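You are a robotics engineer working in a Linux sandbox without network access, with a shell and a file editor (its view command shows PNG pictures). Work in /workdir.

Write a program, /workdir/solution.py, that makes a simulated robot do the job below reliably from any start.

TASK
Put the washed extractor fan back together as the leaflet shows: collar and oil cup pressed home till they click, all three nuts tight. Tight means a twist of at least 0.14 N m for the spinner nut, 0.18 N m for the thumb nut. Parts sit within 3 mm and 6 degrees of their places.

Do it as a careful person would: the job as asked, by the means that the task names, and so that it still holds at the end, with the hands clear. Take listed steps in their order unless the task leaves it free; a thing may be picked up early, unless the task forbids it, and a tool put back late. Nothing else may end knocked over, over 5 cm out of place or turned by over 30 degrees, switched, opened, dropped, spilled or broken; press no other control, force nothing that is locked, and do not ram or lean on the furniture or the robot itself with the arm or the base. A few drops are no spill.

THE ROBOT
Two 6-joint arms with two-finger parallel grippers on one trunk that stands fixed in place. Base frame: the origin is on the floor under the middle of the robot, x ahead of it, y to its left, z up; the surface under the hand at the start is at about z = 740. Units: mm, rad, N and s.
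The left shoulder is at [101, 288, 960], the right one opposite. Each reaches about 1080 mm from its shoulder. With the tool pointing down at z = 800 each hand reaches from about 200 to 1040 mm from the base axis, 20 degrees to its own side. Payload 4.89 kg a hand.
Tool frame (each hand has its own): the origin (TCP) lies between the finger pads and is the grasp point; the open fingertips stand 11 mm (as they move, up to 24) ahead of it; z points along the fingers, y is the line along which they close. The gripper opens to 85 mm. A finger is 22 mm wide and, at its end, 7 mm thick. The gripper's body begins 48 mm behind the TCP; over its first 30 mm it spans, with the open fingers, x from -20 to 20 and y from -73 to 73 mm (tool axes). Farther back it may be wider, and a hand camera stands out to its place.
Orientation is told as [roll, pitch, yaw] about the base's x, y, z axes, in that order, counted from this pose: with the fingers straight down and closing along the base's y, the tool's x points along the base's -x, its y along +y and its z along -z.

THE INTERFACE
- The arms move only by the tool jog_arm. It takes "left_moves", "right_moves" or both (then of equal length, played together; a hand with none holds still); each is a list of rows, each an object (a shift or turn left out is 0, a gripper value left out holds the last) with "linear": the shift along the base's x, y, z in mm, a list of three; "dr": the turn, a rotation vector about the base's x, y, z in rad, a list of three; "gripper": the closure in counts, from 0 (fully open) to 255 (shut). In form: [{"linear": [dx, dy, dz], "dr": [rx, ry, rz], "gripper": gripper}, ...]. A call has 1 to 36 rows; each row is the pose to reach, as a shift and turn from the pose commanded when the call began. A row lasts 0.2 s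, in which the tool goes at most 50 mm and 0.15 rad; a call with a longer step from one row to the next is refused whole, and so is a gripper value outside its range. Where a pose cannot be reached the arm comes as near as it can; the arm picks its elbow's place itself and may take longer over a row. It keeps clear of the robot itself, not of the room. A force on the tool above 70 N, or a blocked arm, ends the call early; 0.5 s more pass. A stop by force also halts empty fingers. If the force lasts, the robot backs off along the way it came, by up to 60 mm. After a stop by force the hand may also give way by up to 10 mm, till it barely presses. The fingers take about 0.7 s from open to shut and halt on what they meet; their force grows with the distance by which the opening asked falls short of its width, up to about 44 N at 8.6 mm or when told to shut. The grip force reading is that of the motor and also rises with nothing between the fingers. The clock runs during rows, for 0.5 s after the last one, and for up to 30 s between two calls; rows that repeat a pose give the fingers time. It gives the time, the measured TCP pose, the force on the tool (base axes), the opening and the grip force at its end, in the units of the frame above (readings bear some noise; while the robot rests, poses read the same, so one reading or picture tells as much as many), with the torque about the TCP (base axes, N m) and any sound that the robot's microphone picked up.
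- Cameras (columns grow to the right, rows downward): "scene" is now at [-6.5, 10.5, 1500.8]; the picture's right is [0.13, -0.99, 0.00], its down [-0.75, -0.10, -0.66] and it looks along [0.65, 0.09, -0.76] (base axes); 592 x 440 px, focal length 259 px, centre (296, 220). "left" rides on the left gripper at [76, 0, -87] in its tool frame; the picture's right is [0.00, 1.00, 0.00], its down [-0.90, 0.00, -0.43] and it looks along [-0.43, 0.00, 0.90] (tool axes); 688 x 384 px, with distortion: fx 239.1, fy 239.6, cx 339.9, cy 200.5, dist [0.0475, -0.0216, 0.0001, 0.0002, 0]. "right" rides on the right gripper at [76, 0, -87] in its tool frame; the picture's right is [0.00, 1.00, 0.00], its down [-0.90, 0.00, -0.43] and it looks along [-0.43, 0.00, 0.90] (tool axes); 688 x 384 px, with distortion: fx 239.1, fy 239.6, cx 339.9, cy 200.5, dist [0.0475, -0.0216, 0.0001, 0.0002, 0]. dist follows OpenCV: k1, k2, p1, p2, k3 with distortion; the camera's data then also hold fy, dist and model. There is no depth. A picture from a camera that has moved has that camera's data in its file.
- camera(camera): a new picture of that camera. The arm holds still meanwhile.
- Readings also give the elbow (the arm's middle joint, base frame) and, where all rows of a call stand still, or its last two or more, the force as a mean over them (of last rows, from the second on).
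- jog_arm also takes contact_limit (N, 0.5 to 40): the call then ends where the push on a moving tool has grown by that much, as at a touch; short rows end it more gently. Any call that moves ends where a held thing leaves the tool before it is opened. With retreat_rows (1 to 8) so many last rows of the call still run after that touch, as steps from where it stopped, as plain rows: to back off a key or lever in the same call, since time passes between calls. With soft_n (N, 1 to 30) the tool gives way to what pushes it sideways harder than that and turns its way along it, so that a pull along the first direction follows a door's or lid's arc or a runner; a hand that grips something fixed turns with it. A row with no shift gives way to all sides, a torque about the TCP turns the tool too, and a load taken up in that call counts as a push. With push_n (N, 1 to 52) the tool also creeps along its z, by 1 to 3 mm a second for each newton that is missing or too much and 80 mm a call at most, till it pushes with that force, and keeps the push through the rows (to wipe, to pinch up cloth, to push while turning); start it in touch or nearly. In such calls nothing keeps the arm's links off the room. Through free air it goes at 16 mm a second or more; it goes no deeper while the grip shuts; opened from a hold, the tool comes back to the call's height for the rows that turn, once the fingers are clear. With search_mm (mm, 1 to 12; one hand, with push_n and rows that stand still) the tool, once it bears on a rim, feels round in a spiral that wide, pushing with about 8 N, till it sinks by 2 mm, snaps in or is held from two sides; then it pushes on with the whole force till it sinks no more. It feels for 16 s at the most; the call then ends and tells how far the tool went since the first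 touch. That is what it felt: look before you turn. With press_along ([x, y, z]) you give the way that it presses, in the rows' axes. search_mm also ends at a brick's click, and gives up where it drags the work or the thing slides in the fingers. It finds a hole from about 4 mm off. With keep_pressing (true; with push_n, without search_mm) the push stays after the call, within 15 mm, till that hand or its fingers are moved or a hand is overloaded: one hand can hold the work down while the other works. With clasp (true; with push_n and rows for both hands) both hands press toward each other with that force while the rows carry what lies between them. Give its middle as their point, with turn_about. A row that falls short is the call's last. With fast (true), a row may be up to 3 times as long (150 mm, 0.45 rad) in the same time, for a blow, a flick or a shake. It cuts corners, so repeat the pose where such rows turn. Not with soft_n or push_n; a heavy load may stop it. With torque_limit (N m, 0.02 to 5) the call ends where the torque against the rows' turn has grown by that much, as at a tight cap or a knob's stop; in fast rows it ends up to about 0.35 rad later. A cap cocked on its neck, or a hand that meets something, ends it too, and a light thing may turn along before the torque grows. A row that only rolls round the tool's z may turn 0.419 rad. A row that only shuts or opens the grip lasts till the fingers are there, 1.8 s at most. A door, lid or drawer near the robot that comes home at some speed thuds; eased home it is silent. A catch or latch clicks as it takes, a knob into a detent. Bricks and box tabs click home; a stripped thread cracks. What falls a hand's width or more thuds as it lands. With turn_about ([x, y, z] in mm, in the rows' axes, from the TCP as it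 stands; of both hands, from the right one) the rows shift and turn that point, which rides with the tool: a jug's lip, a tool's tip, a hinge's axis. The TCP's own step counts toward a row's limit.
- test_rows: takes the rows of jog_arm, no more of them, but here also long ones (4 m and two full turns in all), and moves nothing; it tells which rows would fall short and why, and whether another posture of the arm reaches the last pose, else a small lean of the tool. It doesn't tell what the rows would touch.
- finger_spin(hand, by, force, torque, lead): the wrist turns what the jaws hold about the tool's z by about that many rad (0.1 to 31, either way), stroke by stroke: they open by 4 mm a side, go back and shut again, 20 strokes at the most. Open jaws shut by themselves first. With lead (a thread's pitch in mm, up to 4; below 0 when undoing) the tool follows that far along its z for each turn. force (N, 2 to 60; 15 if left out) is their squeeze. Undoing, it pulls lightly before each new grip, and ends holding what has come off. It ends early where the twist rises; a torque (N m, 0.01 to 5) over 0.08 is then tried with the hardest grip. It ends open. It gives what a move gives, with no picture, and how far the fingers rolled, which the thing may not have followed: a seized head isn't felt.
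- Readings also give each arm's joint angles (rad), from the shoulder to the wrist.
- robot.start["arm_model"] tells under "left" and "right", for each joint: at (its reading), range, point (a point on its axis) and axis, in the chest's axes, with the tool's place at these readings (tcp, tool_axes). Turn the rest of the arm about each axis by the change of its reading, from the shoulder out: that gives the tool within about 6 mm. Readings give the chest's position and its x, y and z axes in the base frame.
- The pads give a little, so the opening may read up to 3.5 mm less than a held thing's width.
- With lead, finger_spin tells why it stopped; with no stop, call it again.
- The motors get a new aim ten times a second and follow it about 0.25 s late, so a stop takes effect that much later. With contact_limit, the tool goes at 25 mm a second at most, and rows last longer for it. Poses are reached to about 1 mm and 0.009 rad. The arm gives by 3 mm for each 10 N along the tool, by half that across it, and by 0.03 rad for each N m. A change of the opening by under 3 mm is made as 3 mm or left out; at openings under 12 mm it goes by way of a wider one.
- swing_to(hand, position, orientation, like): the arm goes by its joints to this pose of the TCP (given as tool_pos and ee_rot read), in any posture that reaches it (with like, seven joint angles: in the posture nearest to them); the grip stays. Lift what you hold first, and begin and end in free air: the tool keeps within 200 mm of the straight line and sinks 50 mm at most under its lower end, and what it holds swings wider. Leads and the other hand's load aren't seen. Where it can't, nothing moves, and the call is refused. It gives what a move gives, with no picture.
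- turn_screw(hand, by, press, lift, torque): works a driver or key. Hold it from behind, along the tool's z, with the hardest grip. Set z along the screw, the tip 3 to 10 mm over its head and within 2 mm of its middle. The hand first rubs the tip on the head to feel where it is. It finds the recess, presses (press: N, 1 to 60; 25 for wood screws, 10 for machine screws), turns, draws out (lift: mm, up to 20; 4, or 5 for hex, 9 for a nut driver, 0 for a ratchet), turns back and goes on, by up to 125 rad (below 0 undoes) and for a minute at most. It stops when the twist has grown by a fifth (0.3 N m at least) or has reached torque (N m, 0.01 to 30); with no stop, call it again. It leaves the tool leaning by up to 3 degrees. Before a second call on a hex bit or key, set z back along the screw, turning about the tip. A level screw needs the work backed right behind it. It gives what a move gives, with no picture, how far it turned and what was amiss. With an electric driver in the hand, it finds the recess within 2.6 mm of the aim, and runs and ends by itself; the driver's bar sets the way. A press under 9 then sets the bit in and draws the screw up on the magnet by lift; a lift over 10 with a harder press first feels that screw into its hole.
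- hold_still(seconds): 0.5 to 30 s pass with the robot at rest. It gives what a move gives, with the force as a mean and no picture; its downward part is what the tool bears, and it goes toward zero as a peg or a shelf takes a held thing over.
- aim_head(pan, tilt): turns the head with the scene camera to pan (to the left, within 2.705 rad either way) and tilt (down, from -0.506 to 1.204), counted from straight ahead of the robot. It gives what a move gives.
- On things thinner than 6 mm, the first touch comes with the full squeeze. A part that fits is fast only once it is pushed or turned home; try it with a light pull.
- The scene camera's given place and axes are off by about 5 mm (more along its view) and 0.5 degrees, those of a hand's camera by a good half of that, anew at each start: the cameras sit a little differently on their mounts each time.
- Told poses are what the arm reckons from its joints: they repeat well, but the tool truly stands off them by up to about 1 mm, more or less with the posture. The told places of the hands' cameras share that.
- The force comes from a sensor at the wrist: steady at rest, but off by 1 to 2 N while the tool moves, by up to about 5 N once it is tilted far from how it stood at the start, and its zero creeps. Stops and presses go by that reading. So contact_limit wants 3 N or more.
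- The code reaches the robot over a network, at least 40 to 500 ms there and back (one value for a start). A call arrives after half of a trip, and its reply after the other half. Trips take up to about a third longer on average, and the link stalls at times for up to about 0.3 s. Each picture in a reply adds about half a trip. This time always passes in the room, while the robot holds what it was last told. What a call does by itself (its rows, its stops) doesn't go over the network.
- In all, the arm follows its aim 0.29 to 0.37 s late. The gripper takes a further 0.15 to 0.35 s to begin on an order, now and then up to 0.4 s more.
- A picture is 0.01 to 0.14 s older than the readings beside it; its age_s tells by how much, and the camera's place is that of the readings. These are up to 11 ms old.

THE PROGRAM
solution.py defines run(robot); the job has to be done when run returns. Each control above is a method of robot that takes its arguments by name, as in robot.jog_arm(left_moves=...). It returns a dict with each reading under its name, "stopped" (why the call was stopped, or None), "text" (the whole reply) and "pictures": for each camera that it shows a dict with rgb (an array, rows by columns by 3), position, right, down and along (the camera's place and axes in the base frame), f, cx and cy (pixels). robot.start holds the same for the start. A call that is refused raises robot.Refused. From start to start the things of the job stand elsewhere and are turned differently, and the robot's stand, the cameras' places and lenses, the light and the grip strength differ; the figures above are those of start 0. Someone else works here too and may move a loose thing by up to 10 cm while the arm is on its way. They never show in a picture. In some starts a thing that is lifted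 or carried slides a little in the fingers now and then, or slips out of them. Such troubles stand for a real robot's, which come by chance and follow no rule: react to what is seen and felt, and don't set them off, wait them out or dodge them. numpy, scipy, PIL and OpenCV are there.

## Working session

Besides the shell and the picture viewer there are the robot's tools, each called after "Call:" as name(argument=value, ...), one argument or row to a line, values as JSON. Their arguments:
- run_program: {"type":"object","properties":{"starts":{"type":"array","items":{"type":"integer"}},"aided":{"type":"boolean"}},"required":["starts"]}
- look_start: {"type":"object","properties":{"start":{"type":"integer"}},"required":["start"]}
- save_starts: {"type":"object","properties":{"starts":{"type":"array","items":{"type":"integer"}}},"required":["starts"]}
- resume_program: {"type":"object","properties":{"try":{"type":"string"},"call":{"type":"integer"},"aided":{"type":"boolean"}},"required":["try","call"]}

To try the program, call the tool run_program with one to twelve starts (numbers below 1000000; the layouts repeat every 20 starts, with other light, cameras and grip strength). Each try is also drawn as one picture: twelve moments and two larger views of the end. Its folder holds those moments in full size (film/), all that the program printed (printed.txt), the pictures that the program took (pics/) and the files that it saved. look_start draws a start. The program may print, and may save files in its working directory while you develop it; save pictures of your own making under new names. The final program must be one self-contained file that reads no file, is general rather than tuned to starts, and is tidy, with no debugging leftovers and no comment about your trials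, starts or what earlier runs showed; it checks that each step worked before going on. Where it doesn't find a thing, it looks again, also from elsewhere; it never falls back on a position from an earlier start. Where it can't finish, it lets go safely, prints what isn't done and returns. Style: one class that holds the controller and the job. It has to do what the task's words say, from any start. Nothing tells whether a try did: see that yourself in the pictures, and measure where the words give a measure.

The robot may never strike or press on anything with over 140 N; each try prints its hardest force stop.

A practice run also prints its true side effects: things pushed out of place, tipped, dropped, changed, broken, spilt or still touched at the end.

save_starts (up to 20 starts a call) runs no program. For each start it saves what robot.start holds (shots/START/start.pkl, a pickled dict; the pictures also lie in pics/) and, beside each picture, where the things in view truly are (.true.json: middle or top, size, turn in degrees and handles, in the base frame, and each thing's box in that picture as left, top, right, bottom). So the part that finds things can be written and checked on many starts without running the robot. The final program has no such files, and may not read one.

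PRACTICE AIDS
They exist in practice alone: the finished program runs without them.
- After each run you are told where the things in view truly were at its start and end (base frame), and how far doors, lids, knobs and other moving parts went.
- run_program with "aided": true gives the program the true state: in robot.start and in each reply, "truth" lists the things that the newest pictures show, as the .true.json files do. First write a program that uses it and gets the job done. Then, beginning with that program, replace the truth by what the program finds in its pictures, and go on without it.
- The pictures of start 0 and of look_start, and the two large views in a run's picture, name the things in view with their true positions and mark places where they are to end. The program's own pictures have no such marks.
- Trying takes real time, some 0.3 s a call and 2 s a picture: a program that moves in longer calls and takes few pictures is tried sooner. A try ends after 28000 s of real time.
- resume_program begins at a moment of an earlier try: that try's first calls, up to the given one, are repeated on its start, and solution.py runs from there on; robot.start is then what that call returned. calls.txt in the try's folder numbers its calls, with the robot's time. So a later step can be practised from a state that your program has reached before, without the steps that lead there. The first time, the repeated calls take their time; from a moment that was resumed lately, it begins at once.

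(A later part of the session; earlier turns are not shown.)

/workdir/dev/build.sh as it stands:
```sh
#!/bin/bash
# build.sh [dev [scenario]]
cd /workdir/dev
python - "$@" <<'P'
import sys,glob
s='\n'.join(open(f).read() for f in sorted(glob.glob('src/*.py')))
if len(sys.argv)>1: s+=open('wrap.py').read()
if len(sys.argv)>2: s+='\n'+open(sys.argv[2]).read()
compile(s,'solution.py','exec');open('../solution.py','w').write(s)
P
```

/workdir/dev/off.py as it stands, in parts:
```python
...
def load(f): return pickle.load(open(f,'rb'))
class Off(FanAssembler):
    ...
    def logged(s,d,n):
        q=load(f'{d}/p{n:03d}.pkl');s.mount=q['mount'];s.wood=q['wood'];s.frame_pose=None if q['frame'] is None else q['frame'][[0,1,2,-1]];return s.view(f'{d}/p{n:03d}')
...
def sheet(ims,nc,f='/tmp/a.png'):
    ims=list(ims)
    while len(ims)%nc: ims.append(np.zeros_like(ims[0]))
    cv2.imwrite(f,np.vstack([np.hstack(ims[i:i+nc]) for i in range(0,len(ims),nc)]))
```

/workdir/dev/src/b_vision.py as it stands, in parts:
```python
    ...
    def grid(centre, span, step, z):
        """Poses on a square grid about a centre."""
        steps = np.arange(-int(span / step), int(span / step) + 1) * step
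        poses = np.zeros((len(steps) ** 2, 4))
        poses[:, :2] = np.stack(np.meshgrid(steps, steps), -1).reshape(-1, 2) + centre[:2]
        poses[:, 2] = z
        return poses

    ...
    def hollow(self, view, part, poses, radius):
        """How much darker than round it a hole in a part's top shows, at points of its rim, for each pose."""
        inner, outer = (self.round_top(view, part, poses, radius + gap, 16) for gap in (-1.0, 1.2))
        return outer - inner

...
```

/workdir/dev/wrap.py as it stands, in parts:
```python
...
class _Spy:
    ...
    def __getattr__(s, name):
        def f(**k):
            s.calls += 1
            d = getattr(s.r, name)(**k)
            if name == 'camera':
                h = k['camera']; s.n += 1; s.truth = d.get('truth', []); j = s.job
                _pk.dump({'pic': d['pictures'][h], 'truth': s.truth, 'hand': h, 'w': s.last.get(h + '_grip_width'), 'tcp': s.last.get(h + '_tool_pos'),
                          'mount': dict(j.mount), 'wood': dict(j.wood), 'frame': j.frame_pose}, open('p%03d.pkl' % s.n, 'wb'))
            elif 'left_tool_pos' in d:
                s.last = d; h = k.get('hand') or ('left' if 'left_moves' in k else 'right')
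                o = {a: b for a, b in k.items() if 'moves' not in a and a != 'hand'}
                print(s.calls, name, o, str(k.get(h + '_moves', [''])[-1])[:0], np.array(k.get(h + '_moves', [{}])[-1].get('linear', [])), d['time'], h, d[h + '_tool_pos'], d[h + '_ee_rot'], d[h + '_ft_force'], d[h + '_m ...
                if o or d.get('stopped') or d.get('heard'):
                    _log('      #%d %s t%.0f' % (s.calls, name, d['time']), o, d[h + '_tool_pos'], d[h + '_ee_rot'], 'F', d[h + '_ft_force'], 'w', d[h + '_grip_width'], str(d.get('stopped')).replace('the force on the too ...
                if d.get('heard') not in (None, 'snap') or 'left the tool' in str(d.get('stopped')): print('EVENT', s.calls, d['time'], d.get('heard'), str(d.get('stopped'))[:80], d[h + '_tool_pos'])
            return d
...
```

```bash
cd /workdir/runs; echo == 2; grep -v "^      #" 022_start2/log.txt | cut -c1-230 | sed -n 8,32p; echo == 7; cut -c1-250 022_start7/log.txt | sed -n '/DROP spinner/,$p' | head -70
```

```text
== 2
   #36 p12 t75 grip_yaw r (collar) -> 0.00 
   #39 p13 t79 refine r (view collar) -> [759.5 -30.6 740.    0. ] s 0.67 fr 0.25 in [ -0.1  -0.2 -47.9] err [ 1.5 -1.6  0. ] yaw -73.0 tilt 0
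   #41 p14 t82 refine r (view collar) -> [759.1 -30.2 740.    0. ] s 0.66 fr 0.07 in [ -0.4   0.1 -26. ] err [ 1.1 -1.2  0. ] yaw -73.0 tilt 0
   #43 p14 t85 take r (collar) -> True 
   #44 p14 t85 fetch r (collar) -> None 
DROP collar [([737.0, -8.0, 746.0], 0)]
   #49 p15 line_up (collar [597.   93.9 774.  275.7]) RAISED forced slip
   #51 p15 t95 recover r (collar) -> None 
   #56 p16 t105 measure_frame l (left) -> None [596.1  95.  740.  275.5] err [ 0.1 -0. ]
   #62 p18 t111 seen_on l (collar) -> None  TRUTH [([737.0, -8.0, 746.0], 0)]
   #69 p19 t115 measure_frame l (left) -> None [595.8  95.  740.  275.5] err [-0.2 -0. ]
   #72 p20 t119 refine l (view collar) -> [737.2  -8.4 740.    0. ] s 0.60 fr 0.75 in [  -6.2   10.  -170.2] err [ 0.2 -0.4  0. ] yaw -85.0 tilt 0
   #72 p20 t119 spot l (collar) -> (collar [737.2  -8.4 740.    0. ])  TRUTH [([737.0, -8.0, 746.0], 0)]
   #73 p20 t119 grip_yaw l (collar) -> -0.26 
   #76 p21 t124 refine l (view collar) -> None 
   #76 p21 t124 take l (collar) -> False 
   #83 p22 t130 measure_frame l (left) -> None [596.1  95.1 740.  275.5] err [0.1 0.1]
   #86 p23 t134 refine l (view collar) -> [737.7  -8.2 740.    0. ] s 0.57 fr 0.74 in [   1.5   -0.4 -170.3] err [ 0.7 -0.2  0. ] yaw -85.0 tilt 0
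   #86 p23 t134 spot l (collar) -> (collar [737.7  -8.2 740.    0. ])  TRUTH [([737.0, -8.0, 746.0], 0)]
   #87 p23 t134 grip_yaw l (collar) -> -0.26 
   #90 p24 t138 refine l (view collar) -> None 
   #90 p24 t138 take l (collar) -> False 
   #97 p25 t144 measure_frame l (left) -> None [596.   95.2 740.  275.5] err [0.  0.2]
   #100 p26 t148 refine l (view collar) -> [737.5  -8.6 740.    0. ] s 0.62 fr 0.76 in [   0.4   -1.3 -170.5] err [ 0.5 -0.6  0. ] yaw -85.0 tilt 0
   #100 p26 t148 spot l (collar) -> (collar [737.5  -8.6 740.    0. ])  TRUTH [([737.0, -8.0, 746.0], 0)]
== 7
DROP spinner nut [([506.0, -160.0, 757.0], 90)]
   #194 p48 line_up (spinner nut [604.   42.3 818.  271. ]) RAISED forced slip
   #196 p48 t326 recover l (spinner nut) -> None 
   #199 p49 t329 measure_frame l (left) -> None [604.   42.5 740.  271. ] err [0.  0.5]
   #205 p51 t337 seen_on l (spinner nut) -> None  TRUTH [([506.0, -160.0, 757.0], 90)]
   #212 p52 t343 measure_frame l (left) -> None [603.9  42.3 740.  271. ] err [-0.1  0.3]
   #221 p56 t360 refine l (view spinner nut) -> [ 508.1 -159.6  740.   200. ] s 0.62 fr 0.46 in [  -1.    -0.1 -170.3] err [2.1 0.4 5. ] yaw -90.0 tilt 90
   #221 p56 t360 examine l (spinner nut) -> (spinner nut [ 508.1 -159.6  740.   200. ]) 
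   #221 p56 t360 spot l (spinner nut) -> (spinner nut [ 508.1 -159.6  740.   200. ])  TRUTH [([506.0, -160.0, 757.0], 90)]
   #222 p56 t360 grip_yaw l (spinner nut) -> 0.35 
   #225 p57 t365 refine l (view spinner nut) -> [ 509. -160.  740.  200.] s 0.51 fr 0.00 in [  0.6  -1.1 -68.4] err [3. 0. 5.] yaw -90.0 tilt 90
      #226 jog_arm t368 {'contact_limit': 6} [508.6, -159.3, 773.2] [0.002, 0.003, 0.352] F [0.0, 0.3, 0.3] w 51.2 None None 
   #227 p58 t368 refine l (view spinner nut) -> [ 509.4 -159.2  740.   200. ] s 0.52 fr 0.00 in [  0.9  -0.4 -33.2] err [3.4 0.8 5. ] yaw -90.0 tilt 90
   #229 p58 t373 take l (spinner nut) -> True 
   #229 p58 t373 free_spot l (spinner nut) -> [392.5  30.  740.    0. ] 
      #234 jog_arm t387 {'contact_limit': 4} [393.0, 29.6, 762.3] [-0.003, 1.134, 1.562] F [0.9, -0.8, -1.2] w 32.4 stopped in row 16 (left hand): touch None 
   #237 p58 t394 tip_over l (spinner nut) -> None 
   #241 p59 t398 measure_frame l (left) -> None [604.   42.4 740.  271. ] err [0.  0.4]
   #250 p63 t414 refine l (view spinner nut) -> [392.3  19.4 740.   15. ] s 0.71 fr 0.27 in [  -0.4   -2.2 -170.1] err [-0.7  0.4  0. ] yaw 37.0 tilt 0
   #250 p63 t414 examine l (spinner nut) -> (spinner nut [392.3  19.4 740.   15. ]) 
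   #250 p63 t414 spot l (spinner nut) -> (spinner nut [392.3  19.4 740.   15. ])  TRUTH [([393.0, 19.0, 753.0], 0)]
   #251 p63 t414 grip_yaw l (spinner nut) -> -0.35 
   #254 p64 t420 refine l (view spinner nut) -> [391.9  19.5 740.   15. ] s 0.73 fr 0.00 in [ -0.1   0.3 -59.8] err [-1.1  0.5  0. ] yaw 37.0 tilt 0
      #255 jog_arm t423 {'contact_limit': 6} [392.2, 19.3, 769.7] [0.002, -0.001, -0.346] F [0.0, 0.5, 0.1] w 51.2 None None 
   #256 p65 t423 refine l (view spinner nut) -> [391.6  19.7 740.   15. ] s 0.65 fr 0.00 in [ -0.6   0.1 -29.8] err [-1.4  0.7  0. ] yaw 37.0 tilt 0
   #257 p65 t425 is_upright l (view spinner nut) -> True 
   #258 p65 t427 take l (spinner nut) -> True 
   #259 p65 t427 fetch l (spinner nut) -> None 
   #263 p66 t434 refine l (view spinner nut) -> [605.6  42.2 833.5  34.9] s 0.59 fr 0.70 in [  1.8  -0.  -29.1] err [-0.4  0.2 -0.5] yaw 36.9 tilt 0
   #265 p67 t435 refine l (view spinner nut) -> [604.   41.9 833.5  34.9] s 0.59 fr 0.68 in [  1.7   0.  -29.1] err [ 0.  -0.1 -0.5] yaw 36.9 tilt 1
   #265 p67 t435 line_up l (spinner nut) -> None 
      #266 jog_arm t438 {'contact_limit': 4} [602.3, 42.3, 854.7] [-0.002, 0.0, -0.002] F [0.4, 0.5, -0.7] w 32.8 stopped in row 8 (left hand): touch None 
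   #266 p67 t438 lower l (spinner nut) -> None foot 85.7
      #267 jog_arm t440 {'push_n': 5} [602.4, 42.3, 854.7] [-0.002, 0.002, -0.002] F [-0.7, 1.4, 4.4] w 32.8 None None 
      #268 finger_spin t510 {'by': 31, 'force': 15, 'torque': 0.21, 'lead': 1.25} [603.9, 42.6, 852.3] [0.008, -0.009, -2.955] F [0.2, 0.2, -0.3] w 48.8 None None 18.675
      #269 finger_spin t578 {'by': 31, 'force': 15, 'torque': 0.21, 'lead': 1.25} [603.8, 42.5, 849.7] [-0.005, -0.005, -2.951] F [0.4, 0.3, -0.5] w 48.8 None None 15.708
      #270 finger_spin t606 {'by': 31, 'force': 15, 'torque': 0.21, 'lead': 1.25} [603.9, 42.7, 849.4] [-0.007, 0.0, -2.06] F [-0.5, 0.3, 0.1] w 48.8 the twist at the wrist rose to the torque asked for None 2.286
   #270 p67 t606 tighten l (spinner nut) -> None foot 80.4
   #272 p67 t609 install l (spinner nut) -> None 
   #276 p67 measure_frame (right) RAISED the left hand fell short of its aim
   #276 p67 fetch (oil cup [ 87. -87.]) RAISED the left hand fell short of its aim
   #278 p67 t618 recover l (oil cup) -> None 
   #281 p67 measure_frame (right) RAISED the left hand fell short of its aim
   #283 p67 t623 recover l (oil cup) -> None 
   #286 p67 measure_frame (right) RAISED the left hand fell short of its aim
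   #288 p67 t628 recover l (oil cup) -> None 
   #291 p67 measure_frame (right) RAISED the left hand fell short of its aim
   #293 p67 t634 recover l (oil cup) -> None 
   #296 p67 measure_frame (right) RAISED the left hand fell short of its aim
   #298 p67 t639 recover l (oil cup) -> None 
   #298 p67 install (oil cup [ 87. -87.]) RAISED the oil cup could not be put on
cpu 29.287502489
```

```bash
cd /workdir/runs; cut -c1-250 022_start3/log.txt | sed -n '/DROP thumb/,$p' | grep -v -E "measure_frame|finger_spin|push_n" | head -100
```

```text
DROP thumb nut [([327.0, 113.0, 750.0], 0), ([453.0, 108.0, 750.0], 180)]
   #393 p96 line_up (thumb nut [740.1 -17.3 804.5 280.3]) RAISED forced slip
   #395 p96 t837 recover l (thumb nut) -> None 
   #406 p99 t856 seen_on r (thumb nut) -> None  TRUTH [([327.0, 113.0, 750.0], 0), ([453.0, 108.0, 750.0], 180)]
   #423 p104 t882 refine r (view thumb nut) -> None 
   #423 p104 t882 examine r (thumb nut) -> (thumb nut None) 
   #423 p104 t882 spot r (thumb nut) -> (thumb nut None)  TRUTH [([327.0, 113.0, 750.0], 0), ([453.0, 108.0, 750.0], 180)]
   #437 p109 t904 refine r (view thumb nut) -> [327.6 112.9 740.    0. ] s 0.53 fr 0.00 in [   2.2    0.7 -169.4] err [ 0.6 -0.1  0. ] yaw -16.0 tilt 0
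   #437 p109 t904 examine r (thumb nut) -> (thumb nut [327.6 112.9 740.    0. ]) 
   #437 p109 t904 spot r (thumb nut) -> (thumb nut [327.6 112.9 740.    0. ])  TRUTH [([327.0, 113.0, 750.0], 0), ([453.0, 108.0, 750.0], 180)]
   #438 p109 t904 grip_yaw r (thumb nut) -> 0.00 
   #441 p110 t909 refine r (view thumb nut) -> [327.6 112.9 740.    0. ] s 0.50 fr 0.00 in [ -0.1  -0.5 -55.5] err [ 0.6 -0.1  0. ] yaw -16.0 tilt 0
      #442 jog_arm t912 {'contact_limit': 6} [327.0, 113.4, 768.1] [0.005, 0.005, -0.002] F [-0.6, -0.1, 0.7] w 45.1 None None 
   #443 p111 t912 refine r (view thumb nut) -> [327.8 113.1 740.    0. ] s 0.41 fr 0.00 in [  0.2  -0.5 -27.6] err [0.8 0.1 0. ] yaw -16.0 tilt 0
   #444 p111 t914 is_upright r (view thumb nut) -> True 
   #445 p111 t916 take r (thumb nut) -> True 
   #446 p111 t916 fetch r (thumb nut) -> None 
   #451 p112 t927 refine r (view thumb nut) -> [740.8 -17.4 824.6   0. ] s 0.38 fr 0.72 in [ -0.5   0.4 -27.5] err [ 0.8 -0.4  0.6] yaw -15.0 tilt 1
   #453 p113 t929 refine r (view thumb nut) -> [740.7 -17.4 824.4   0. ] s 0.38 fr 0.73 in [ -0.5   0.1 -27.5] err [ 0.7 -0.4 -0.6] yaw -15.0 tilt 0
   #455 p114 t932 refine r (view thumb nut) -> [739.6 -18.5 824.4   0. ] s 0.35 fr 0.71 in [ -0.5   0.1 -27.5] err [ 0.6 -0.5  0.4] yaw -15.0 tilt 0
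   #457 p115 t934 refine r (view thumb nut) -> [740.7 -18.3 824.5   0. ] s 0.36 fr 0.75 in [ -0.5   0.1 -27.5] err [ 0.7 -0.3  0.5] yaw -15.0 tilt 0
   #457 p115 t934 line_up r (thumb nut) -> None 
      #458 jog_arm t938 {'contact_limit': 4} [740.4, -18.7, 839.8] [0.002, 0.003, -0.001] F [-0.3, -0.3, -0.2] w 25.9 stopped in row 10 (right hand): touch None 
   #458 p115 t938 lower r (thumb nut) -> None foot 72.3
   #462 p115 t1105 tighten r (thumb nut) -> None foot 66.3
   #464 p115 t1109 install r (thumb nut) -> None 
   #476 p119 t1134 list_guesses r () -> None thumb nut[[452.0, 108.0]]
   #492 p124 t1164 refine l (view thumb nut) -> [453.4 108.3 740.    0. ] s 0.59 fr 0.36 in [   2.6    0.7 -170.3] err [0.4 0.3 0. ] yaw 62.0 tilt 180
   #492 p124 t1164 examine l (thumb nut) -> (thumb nut [453.4 108.3 740.    0. ]) 
   #492 p124 t1164 spot l (thumb nut) -> (thumb nut [453.4 108.3 740.    0. ])  TRUTH [([739.0, -18.0, 815.0], 0), ([453.0, 108.0, 750.0], 180)]
   #493 p124 t1164 grip_yaw l (thumb nut) -> 0.00 
   #496 p125 t1170 refine l (view thumb nut) -> [453.4 108.1 740.    0. ] s 0.29 fr 0.00 in [  0.2  -0.4 -56. ] err [0.4 0.1 0. ] yaw 62.0 tilt 180
      #497 jog_arm t1173 {'contact_limit': 6} [453.8, 108.6, 767.3] [0.0, 0.005, -0.004] F [0.2, -0.1, 0.8] w 45.1 None None 
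   #498 p126 t1173 refine l (view thumb nut) -> [453.2 108.3 740.    0. ] s 0.30 fr 0.00 in [ -0.4  -0.2 -27.5] err [0.2 0.3 0. ] yaw 62.0 tilt 180
   #499 p126 t1175 is_upright l (view thumb nut) -> False 
   #500 p126 t1178 take l (thumb nut) -> True 
   #500 p126 t1178 free_spot l (thumb nut) -> [412.5  10.  740.    0. ] 
      #503 jog_arm t1184 {} [451.5, 103.0, 905.5] [0.0, 0.005, -0.004] F [0.1, 0.4, 0.0] w 34.9 None thud, thud 
DROP thumb nut [([739.0, -18.0, 815.0], 0), ([209.0, -233.0, 754.0], 90)]
   #505 p127 tip_over (thumb nut) RAISED forced slip
   #505 p127 fetch (thumb nut [-90. -90.]) RAISED forced slip
   #507 p127 t1190 recover l (thumb nut) -> None 
   #516 p130 t1201 seen_on l (thumb nut) -> None  TRUTH [([739.0, -18.0, 815.0], 0), ([204.0, -237.0, 754.0], 90)]
   #528 p134 t1220 spot l (thumb nut) -> (thumb nut None)  TRUTH [([739.0, -18.0, 815.0], 0), ([204.0, -237.0, 754.0], 90)]
   #543 p140 t1250 list_guesses r () -> None thumb nut[[510.0, -505.0], [500.0, -428.0], [592.0, -515.0]]
   #561 p146 t1288 refine r (view thumb nut) -> [ 602.2 -615.9  740.   120. ] s 0.25 fr 0.00 in [   5.5    6.9 -169.6] err [ 398.2 -378.9    2. ] yaw 85.0 tilt 90
   #561 p146 t1288 examine r (thumb nut) -> (thumb nut [ 602.2 -615.9  740.   120. ]) 
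   #561 p146 t1288 spot r (thumb nut) -> (thumb nut [ 602.2 -615.9  740.   120. ])  TRUTH [([739.0, -18.0, 815.0], 0), ([204.0, -237.0, 754.0], 90)]
   #562 p146 t1288 grip_yaw r (thumb nut) -> -1.05 
   #565 p147 t1294 refine r (view thumb nut) -> [ 600.1 -620.1  740.   120. ] s 0.25 fr 0.00 in [  2.8  -4.9 -65.3] err [ 396.1 -383.1    2. ] yaw 85.0 tilt 90
      #566 jog_arm t1298 {'contact_limit': 6} [599.3, -620.4, 772.0] [-0.007, 0.0, -1.047] F [-0.7, 0.0, 0.2] w 45.1 None None 
   #567 p148 t1298 refine r (view thumb nut) -> [ 601.6 -621.7  740.   120. ] s 0.28 fr 0.00 in [  2.3   0.5 -32. ] err [ 397.6 -384.7    2. ] yaw 85.0 tilt 90
   #569 p148 take (thumb nut [ 602.2 -615.9  740.   120. ]) RAISED the fingers missed the thumb nut
   #569 p148 fetch (thumb nut [-90. -90.]) RAISED the fingers missed the thumb nut
   #571 p148 t1306 recover r (thumb nut) -> None 
   #581 p151 t1323 seen_on l (thumb nut) -> None  TRUTH [([739.0, -18.0, 815.0], 0), ([204.0, -237.0, 754.0], 90)]
      #588 jog_arm t1335 {} [608.7, 54.8, 945.2] [-0.005, 0.002, 0.0] F [-0.9, -0.4, -0.5] w 85.1 None thud 
   #605 p158 t1370 refine r (view thumb nut) -> [ 672.7 -701.5  740.   225. ] s 0.26 fr 0.00 in [   6.7    0.5 -170. ] err [ 468.7 -464.5    2. ] yaw 10.0 tilt 90
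   #605 p158 t1370 examine r (thumb nut) -> (thumb nut [ 672.7 -701.5  740.   225. ]) 
   #605 p158 t1370 spot r (thumb nut) -> (thumb nut [ 672.7 -701.5  740.   225. ])  TRUTH [([739.0, -18.0, 815.0], 0), ([204.0, -237.0, 754.0], 90)]
   #606 p158 t1370 grip_yaw r (thumb nut) -> 0.79 
      #608 jog_arm t1376 {} [672.5, -701.6, 813.5] [0.0, 0.0, 0.787] F [-0.8, -0.3, 0.7] w 45.4 stopped in row 7 (right hand): the force on the tool passed its limit at 70 N (the readings are from after the stop) None 
   #608 p158 take (thumb nut [ 672.7 -701.5  740.   225. ]) RAISED stopped in row 7 (right hand): the force on the tool passed its limit at 70 N (the readings are from after the stop); the commanded pose is now the measured one
   #608 p158 fetch (thumb nut [-90. -90.]) RAISED stopped in row 7 (right hand): the force on the tool passed its limit at 70 N (the readings are from after the stop); the commanded pose is now the measured one
   #610 p158 t1380 recover r (thumb nut) -> None 
   #620 p161 t1397 seen_on l (thumb nut) -> None  TRUTH [([739.0, -18.0, 815.0], 0), ([204.0, -237.0, 754.0], 90)]
   #638 p166 t1432 refine r (view thumb nut) -> [ 678.8 -701.6  740.   225. ] s 0.26 fr 0.00 in [  -0.3    1.6 -170.1] err [ 474.8 -464.6    2. ] yaw 10.0 tilt 90
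   #638 p166 t1432 examine r (thumb nut) -> (thumb nut [ 678.8 -701.6  740.   225. ]) 
   #638 p166 t1432 spot r (thumb nut) -> (thumb nut [ 678.8 -701.6  740.   225. ])  TRUTH [([739.0, -18.0, 815.0], 0), ([204.0, -237.0, 754.0], 90)]
   #639 p166 t1432 grip_yaw r (thumb nut) -> 0.79 
   #641 p166 take (thumb nut [ 678.8 -701.6  740.   225. ]) RAISED the right hand fell short of its aim
   #641 p166 fetch (thumb nut [-90. -90.]) RAISED the right hand fell short of its aim
   #643 p166 recover (thumb nut) RAISED the right hand fell short of its aim
   #645 p166 t1445 recover r (thumb nut) -> None 
   #645 p166 install (thumb nut [-90. -90.]) RAISED the thumb nut could not be put on
cpu 38.881429978999996
```

```bash
cd /workdir/runs; sed -n '/^270 /,/^283 /p' 022_start7/all.txt | cut -c1-260; grep -n -E "^ *(27[0-9])" 022_start7/calls.txt | cut -c1-200 | head; cd ../dev; python - <<'E'
from off import *
o=Off();ims=[]
for d,n in (('022_start2',20),('022_start2',21),('022_start3',104),('022_start3',146)):
    v=o.logged('../runs/'+d,n);ims.append(v.rgb[::-1,::-1,::-1])
sheet(ims,2)
E
```

```text
270 finger_spin {'by': 31, 'force': 15, 'torque': 0.21, 'lead': 1.25}  [] 605.6 left [603.9, 42.7, 849.4] [-0.007, 0.0, -2.06] [-0.5, 0.3, 0.1] [-0.06, -0.07, -0.01] 48.8 the twist at the wrist rose to the torque asked for None
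271 jog_arm {}  [] 606.8 left [603.9, 42.7, 849.4] [-0.007, 0.0, -2.06] [-0.6, 0.3, 0.0] [-0.06, -0.08, -0.02] 48.8 None None
272 jog_arm {}  [ 0.   0.  60.5] 608.9 left [603.8, 42.6, 909.8] [-0.003, 0.002, -2.059] [0.5, 0.3, -0.6] [-0.05, 0.09, -0.02] 48.8 None None
275 jog_arm {}  [0. 0. 0.] 612.9 left [603.3, 40.9, 909.6] [0.0, -0.002, 2.819] [0.5, 0.3, -0.3] [-0.04, 0.08, -0.03] 48.8 None None
276 jog_arm {}  [-123.1  478.9   90.3] 614.1 left [602.4, 40.5, 909.9] [0.0, -0.002, 2.821] [0.3, 0.2, -0.4] [-0.02, 0.06, -0.04] 48.8 None None
277 jog_arm {}  [] 616.0 left [601.9, 41.1, 909.5] [-0.007, 0.0, 2.813] [-0.1, 0.6, -0.2] [-0.08, 0.0, -0.02] 46.0 None None
278 jog_arm {}  [0.  0.  0.4] 617.5 left [602.1, 41.3, 910.8] [-0.007, 0.0, 2.813] [0.1, 0.4, 0.0] [-0.08, 0.02, -0.02] 46.0 None None
280 jog_arm {}  [0. 0. 0.] 619.0 left [602.3, 40.1, 910.6] [-0.007, 0.0, 2.813] [0.1, 0.5, 0.1] [-0.1, 0.04, -0.02] 46.0 None None
281 jog_arm {}  [-122.1  479.7   89.3] 620.3 left [601.3, 39.8, 910.6] [-0.007, 0.0, 2.813] [-0.1, 0.8, 0.4] [-0.12, 0.01, -0.02] 46.0 None None
282 jog_arm {}  [] 621.5 left [601.3, 39.8, 910.6] [-0.007, 0.0, 2.813] [0.0, 0.6, 0.4] [-0.08, 0.02, -0.01] 46.0 None None
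283 jog_arm {}  [ 0.   0.  -0.7] 623.0 left [601.2, 40.0, 909.8] [0.002, 0.005, 2.815] [0.2, 0.5, 0.4] [-0.07, 0.05, -0.01] 46.0 None None
270:270 605.6 s finger_spin
271:271 606.8 s jog_arm
272:272 608.9 s jog_arm
273:273 609.1 s test_rows
274:274 609.5 s test_rows
275:275 612.9 s jog_arm
276:276 614.1 s jog_arm
277:277 616.0 s jog_arm
278:278 617.5 s jog_arm
279:279 617.8 s test_rows
```

View /tmp/a.png

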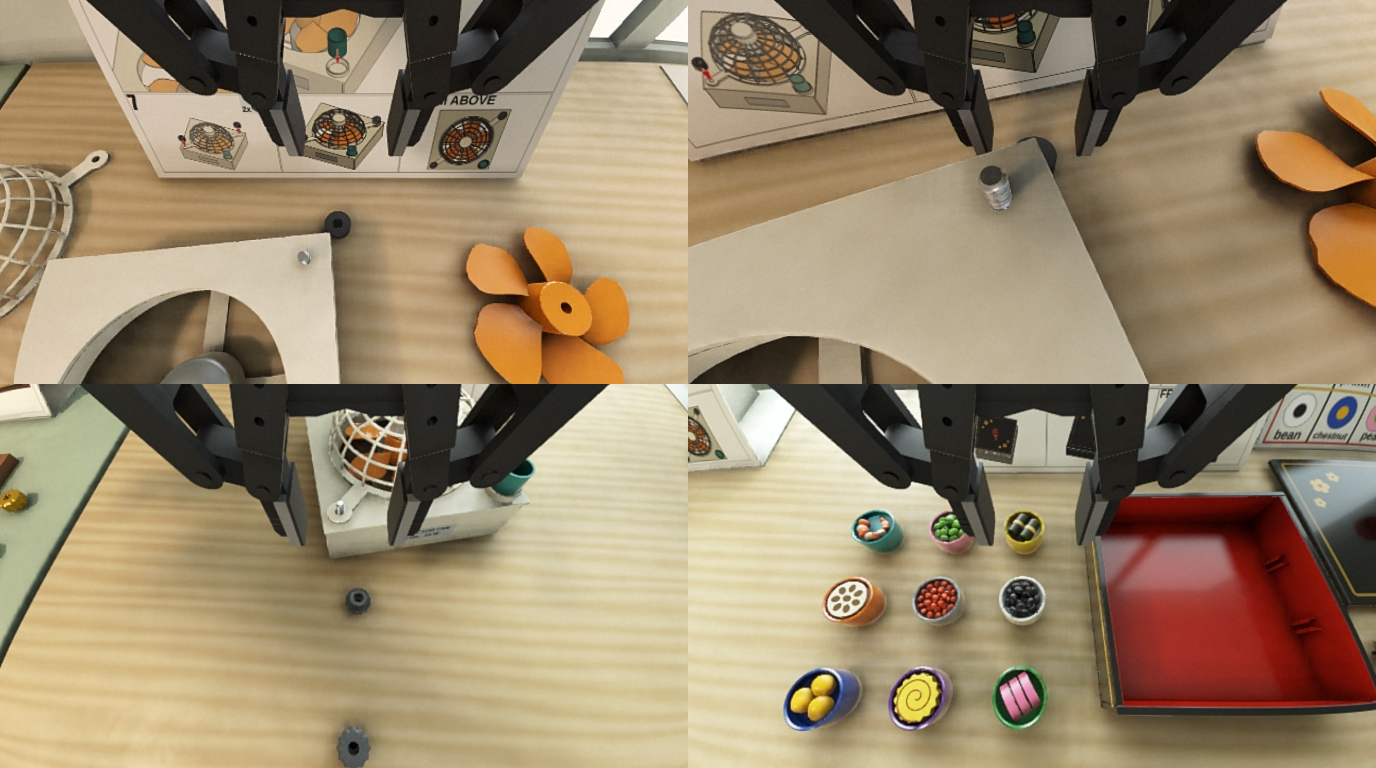

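```bash
cd /workdir/dev; sed -i "s/d\[h + '_grip_width'\], d.get('stopped'), d.get('heard'), file=_ALL/d[h + '_grip_width'], d[h + '_joint angles'], d.get('stopped'), d.get('heard'), file=_ALL/" wrap.py; cat > /tmp/sc.py <<'E'
def _scenario(j,spy):
    s=spy.start
    print(s['left_joint angles'],s['left_ee_rot'],s['right_joint angles'])
    print([ (q['at'],q['range']) for q in (s['arm_model']['left']['joints'] if 'joints' in s['arm_model']['left'] else [])] if 'arm_model' in s else '')
    for k in (1,-1,-1):
        d=spy.jog_arm(left_moves=[{'dr':[0,0,k*0.14*i]} for i in range(1,8)]);print(d['left_joint angles'],d['left_ee_rot'],d['stopped'])
    raise SystemExit
E
./build.sh dev /tmp/sc.py; python -c "
import pickle;s=pickle.load(open('/workdir/shots/0/start.pkl','rb'));print(s['arm_model']['left'])" | cut -c1-1500; grep -h "finger_spin" ../runs/018_start[23]/log.txt | cut -c1-200 | head -12
```

```text
{'at': [-0.30212, -0.07313, 0.0, 1.76994, 1.69681, 1.57097, -0.30194], 'range': [[-2.96706, 2.96706], [-1.65806, 1.95477], [0.0, 0.0], [0.03491, 2.86234], [-1.15192, 4.76475], [-2.96706, 2.96706], [-3.05433, 3.05433]], 'point': [[60.0, 420.0, 0.0], [101.1, 288.3, 0.0], [101.1, 288.3, 0.0], [32.4, 404.1, 423.9], [403.7, 519.8, 374.6], [441.5, 398.5, 374.6], [537.0, 428.3, 274.6]], 'axis': [[0.0, 0.0, -1.0], [-0.2976, 0.9547, 0.0], [0.0, 0.0, 0.0], [-0.2976, 0.9547, 0.0], [0.2976, -0.9547, 0.0], [0.9547, 0.2976, -0.0001], [0.0001, -0.0001, 1.0]], 'slides': [False, False, False, False, False, False, False], 'tcp': [537.0, 428.3, 132.5], 'tool_axes': [[-1.0, -0.0003, 0.0001], [-0.0003, 1.0, 0.0001], [-0.0001, 0.0001, -1.0]]}
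      #177 finger_spin t318 {'by': 31, 'force': 15, 'torque': 0.21, 'lead': 1.25} [595.2, 95.3, 852.6] [-0.004, -0.01, -2.97] F [0.3, -1.0, 0.5] w 48.0 None None 18.675
      #178 finger_spin t384 {'by': 31, 'force': 15, 'torque': 0.21, 'lead': 1.25} [596.4, 95.4, 849.7] [-0.016, -0.002, -2.965] F [0.3, -0.6, 0.8] w 48.0 None None 15.708
      #179 finger_spin t420 {'by': 31, 'force': 15, 'torque': 0.21, 'lead': 1.25} [596.1, 95.4, 849.2] [0.013, 0.009, -0.02] F [0.1, -0.2, 0.2] w 47.6 the twist at the wrist rose to the torque asked f
      #301 finger_spin t644 {'by': 31, 'force': 15, 'torque': 0.27, 'lead': 1.25} [693.2, 14.6, 837.8] [-0.002, -0.002, -2.969] F [-0.1, -0.9, 0.8] w 40.4 None None 18.675
      #302 finger_spin t709 {'by': 31, 'force': 15, 'torque': 0.27, 'lead': 1.25} [693.2, 14.2, 834.9] [-0.009, -0.014, -2.96] F [-0.1, -1.6, -0.1] w 39.2 None None 15.708
      #303 finger_spin t744 {'by': 31, 'force': 15, 'torque': 0.27, 'lead': 1.25} [693.8, 14.5, 834.4] [0.002, 0.014, -0.372] F [-0.4, -1.5, 0.0] w 39.6 the twist at the wrist rose to the torque asked
      #339 finger_spin t852 {'by': 31, 'force': 15, 'torque': 0.27, 'lead': 1.25} [496.9, 176.8, 837.3] [-0.005, 0.0, -2.791] F [-0.3, -1.4, 0.7] w 39.2 None None 18.5
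      #340 finger_spin t915 {'by': 31, 'force': 15, 'torque': 0.27, 'lead': 1.25} [496.8, 177.3, 835.1] [0.007, 0.007, -2.965] F [0.1, -1.7, 0.3] w 39.2 None None 15.882
      #341 finger_spin t951 {'by': 31, 'force': 15, 'torque': 0.27, 'lead': 1.25} [497.2, 176.9, 834.5] [-0.003, -0.003, -0.37] F [-0.9, -1.3, 0.2] w 39.2 the twist at the wrist rose to the torque ask
      #141 finger_spin t333 {'by': 31, 'force': 15, 'torque': 0.21, 'lead': 1.25} [634.8, 53.0, 852.6] [-0.003, -0.002, -2.088] F [-1.5, -0.2, 0.0] w 49.6 None None 17.802
      #142 finger_spin t401 {'by': 31, 'force': 15, 'torque': 0.21, 'lead': 1.25} [635.1, 53.6, 851.4] [-0.003, -0.005, -2.087] F [-0.1, 0.2, -1.0] w 48.0 None None 15.708
      #143 finger_spin t439 {'by': 31, 'force': 15, 'torque': 0.21, 'lead': 1.25} [634.8, 53.3, 851.2] [0.007, 0.012, 0.731] F [0.0, -0.4, 0.3] w 48.0 the twist at the wrist rose to the torque asked f
```

Call:
resume_program(
  try="022_start7",
  call=272,
  aided=true,
)

```text
start 7: the program ran to its end; ended at 616 s after 3 calls; force stops 0; side effects: none; picture: runs/023_start7/film.png
truly, at the start (base frame, mm): fan frame middle [604.0, 42.0, 785.0], turned -89.0 degrees; fan propeller middle [654.0, -240.0, 756.0], turned 171.0 degrees; fan guard middle [517.0, 310.0, 774.0], turned -110.0 degrees; shaft collar middle [391.0, -190.0, 746.0], turned 15.0 degrees; spinner nut middle [535.0, -167.0, 753.0], turned 88.0 degrees; oil cup middle [418.0, -23.0, 755.0], turned 87.0 degrees; thumb nut middle [442.0, -104.0, 750.0], turned 30.0 degrees; thumb nut middle [564.0, -109.0, 750.0], turned -163.0 degrees; lotus root dish middle [597.0, -440.0, 758.0], turned -170.0 degrees; chestnut dish middle [512.0, -440.0, 758.0], turned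 -50.0 degrees; prawn dish middle [682.0, -440.0, 758.0], turned 70.0 degrees; leaflet middle [881.0, -7.0, 873.0], turned -93.0 degrees; roe dish middle [597.0, -525.0, 758.0], turned -130.0 degrees; omelette dish middle [512.0, -525.0, 758.0], turned 110.0 degrees; pea dish middle [682.0, -525.0, 758.0], turned -10.0 degrees; brass nut middle [587.0, 560.0, 749.0], turned -90.0 degrees
truly, at the end (base frame, mm): fan frame middle [604.0, 42.0, 785.0], turned -89.0 degrees; fan propeller middle [603.0, 40.0, 802.0], turned 167.0 degrees; fan guard middle [517.0, 310.0, 774.0], turned -110.0 degrees; spinner nut middle [604.0, 42.0, 831.0], turned -179.0 degrees; oil cup middle [418.0, -23.0, 755.0], turned 87.0 degrees; thumb nut middle [442.0, -104.0, 750.0], turned 30.0 degrees; thumb nut middle [564.0, -109.0, 750.0], turned -163.0 degrees; omelette dish middle [512.0, -525.0, 758.0], turned 110.0 degrees; chestnut dish middle [512.0, -440.0, 758.0], turned -50.0 degrees; fish cake dish middle [512.0, -610.0, 758.0], turned 30.0 degrees; roe dish middle [597.0, -525.0, 758.0], turned -130.0 degrees; lotus root dish middle [597.0, -440.0, 758.0], turned -170.0 degrees; bean dish middle [597.0, -610.0, 758.0], turned -90.0 degrees; leaflet middle [881.0, -7.0, 873.0], turned -93.0 degrees; pea dish middle [682.0, -525.0, 758.0], turned -10.0 degrees; prawn dish middle [682.0, -440.0, 758.0], turned 70.0 degrees
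[0.403, 0.496, 0.0, 1.559, 2.051, 1.573, -1.656] [-0.004, 0.002, -2.059] [-0.548, -0.136, 0.0, 2.068, 1.936, 1.573, -0.546]
[]
[0.401, 0.494, 0.0, 1.559, 2.053, 1.569, -0.675] [-0.002, 0.002, -1.077] None
[0.403, 0.496, 0.0, 1.557, 2.049, 1.571, -1.655] [-0.003, 0.0, -2.058] None
[0.403, 0.494, 0.0, 1.56, 2.054, 1.571, -2.634] [0.0, 0.0, -3.035] None
```

```bash
cd /workdir; python - <<'E'
import json,glob,numpy as np,collections
for s in range(20):
    seen={}
    for f in glob.glob(f'shots/{s}/pics/*.true.json'):
        j=json.load(open(f))
        j=j if isinstance(j,list) else j.get('things',j)
        for t in j:
            c=t.get('centre') or t.get('middle') or t.get('top')
            seen[(t['name'],tuple(np.round(c)))]=t
    F=[c for n,c in seen if n=='fan frame'][0]
    mine=np.array([c for n,c in seen if n.startswith(('fan','oil','shaft','spinner','thumb'))])-F
    small=np.array([c for n,c in seen if n.startswith(('oil','shaft','spinner','thumb'))])-F
    other=np.array([c for n,c in seen if not n.startswith(('fan','oil','shaft','spinner','thumb','leaf'))]+[(0,9999,0),(0,-9999,0)])-F
    print(s,F[:2],'mine',mine[:,:2].min(0),mine[:,:2].max(0),'small',small[:,1].min(),small[:,1].max(),'other',other[other[:,1]<0,1].max(),other[other[:,1]>0,1].min(),[ (np.array(c)-F)[:2] for n,c in seen if n=='leaflet'])
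E
grep -h "EVENT\|left the tool" runs/01[168]_*/printed.txt | head; cd dev; python - <<'E'
from off import *
o=Off();v=o.logged('../runs/022_start3',104)
P=o.grid(np.array([453,108.]),6,.2,740.);c=o.hollow(v,o.thumb_nut,P,4.3);b=c.mean(1).argmax();print(P[b],c[b])
E
```

```text
0 (np.float64(647.0), np.float64(122.0)) mine [-238. -354.] [110. 298.] small -211.0 192.0 other -10121.0 488.0 [array([246., -68.])]
1 (np.float64(643.0), np.float64(-15.0)) mine [-236. -312.] [139. 298.] small -181.0 181.0 other -9984.0 525.0 [array([ 242., -110.])]
2 (np.float64(596.0), np.float64(95.0)) mine [-234. -369.] [162. 266.] small -369.0 195.0 other -10094.0 465.0 []
3 (np.float64(635.0), np.float64(54.0)) mine [-308. -316.] [116. 355.] small -312.0 227.0 other -494.0 506.0 [array([256., -67.])]
4 (np.float64(730.0), np.float64(57.0)) mine [-232. -368.] [ 55. 295.] small -368.0 291.0 other -10056.0 503.0 []
5 (np.float64(775.0), np.float64(76.0)) mine [-266. -337.] [  0. 292.] small -337.0 162.0 other -516.0 484.0 []
6 (np.float64(726.0), np.float64(-33.0)) mine [-278. -289.] [ 19. 266.] small -289.0 74.0 other -507.0 493.0 [array([270., -63.])]
7 (np.float64(604.0), np.float64(42.0)) mine [-213. -282.] [ 50. 268.] small -232.0 -65.0 other -482.0 518.0 [array([277., -49.])]
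8 (np.float64(530.0), np.float64(-108.0)) mine [-178. -240.] [195. 331.] small -227.0 175.0 other -9891.0 518.0 []
9 (np.float64(723.0), np.float64(23.0)) mine [-194. -252.] [ 61. 265.] small -252.0 159.0 other -513.0 487.0 [array([ 272., -101.])]
10 (np.float64(657.0), np.float64(-50.0)) mine [-238. -311.] [ 79. 339.] small -195.0 206.0 other -490.0 510.0 []
11 (np.float64(583.0), np.float64(-3.0)) mine [-166. -324.] [132. 298.] small -263.0 140.0 other -487.0 513.0 [array([308., -57.])]
12 (np.float64(634.0), np.float64(-3.0)) mine [-309. -277.] [ 47. 262.] small -277.0 262.0 other -9996.0 463.0 [array([ 265., -146.])]
13 (np.float64(595.0), np.float64(4.0)) mine [-223. -380.] [201. 311.] small -380.0 211.0 other -10003.0 506.0 []
14 (np.float64(684.0), np.float64(87.0)) mine [-200. -294.] [179. 337.] small -97.0 154.0 other -477.0 523.0 []
15 (np.float64(668.0), np.float64(-78.0)) mine [-274. -412.] [149. 306.] small -412.0 306.0 other -9921.0 488.0 []
16 (np.float64(771.0), np.float64(57.0)) mine [-243. -258.] [ 67. 327.] small -241.0 171.0 other -497.0 503.0 []
17 (np.float64(633.0), np.float64(-44.0)) mine [-173. -352.] [130. 285.] small -352.0 204.0 other -496.0 504.0 [array([250., -70.])]
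18 (np.float64(580.0), np.float64(-133.0)) mine [-294. -267.] [ 97. 324.] small -267.0 324.0 other -457.0 543.0 []
19 (np.float64(449.0), np.float64(-139.0)) mine [   0. -271.] [297. 323.] small -271.0 204.0 other -451.0 10138.0 []
STOP stopped in row 7 (left hand): the held thing left the tool; the commanded pose is now the measured one 35.9 [529.4, 78.6, 870.0] 0.0
EVENT 68 125.0 None stopped in row 5 (right hand): the held thing left the tool; the commanded pose  [596.7, 94.6, 810.4]
EVENT 63 140.5 None stopped in row 5 (right hand): the held thing left the tool; the commanded pose  [727.1, -33.3, 810.2]
EVENT 178 473.3 None stopped in row 12 (right hand): the held thing left the tool; the commanded pose [640.5, -119.2, 854.2]
EVENT 66 136.0 None stopped in row 4 (right hand): the held thing left the tool; the commanded pose  [724.2, 24.5, 810.6]
EVENT 259 570.9 None stopped in row 5 (right hand): the held thing left the tool; the commanded pose  [579.0, 182.7, 905.2]
Mishap: stopped in row 5 (right hand): the held thing left the tool; the commanded pose is now the measured one.
[454.4 107.  740.    0. ] [0.69 0.65 0.6  0.63 0.61 0.58 0.71 0.91 0.81 0.6  0.49 0.48 0.53 0.58 0.61 0.65]
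```

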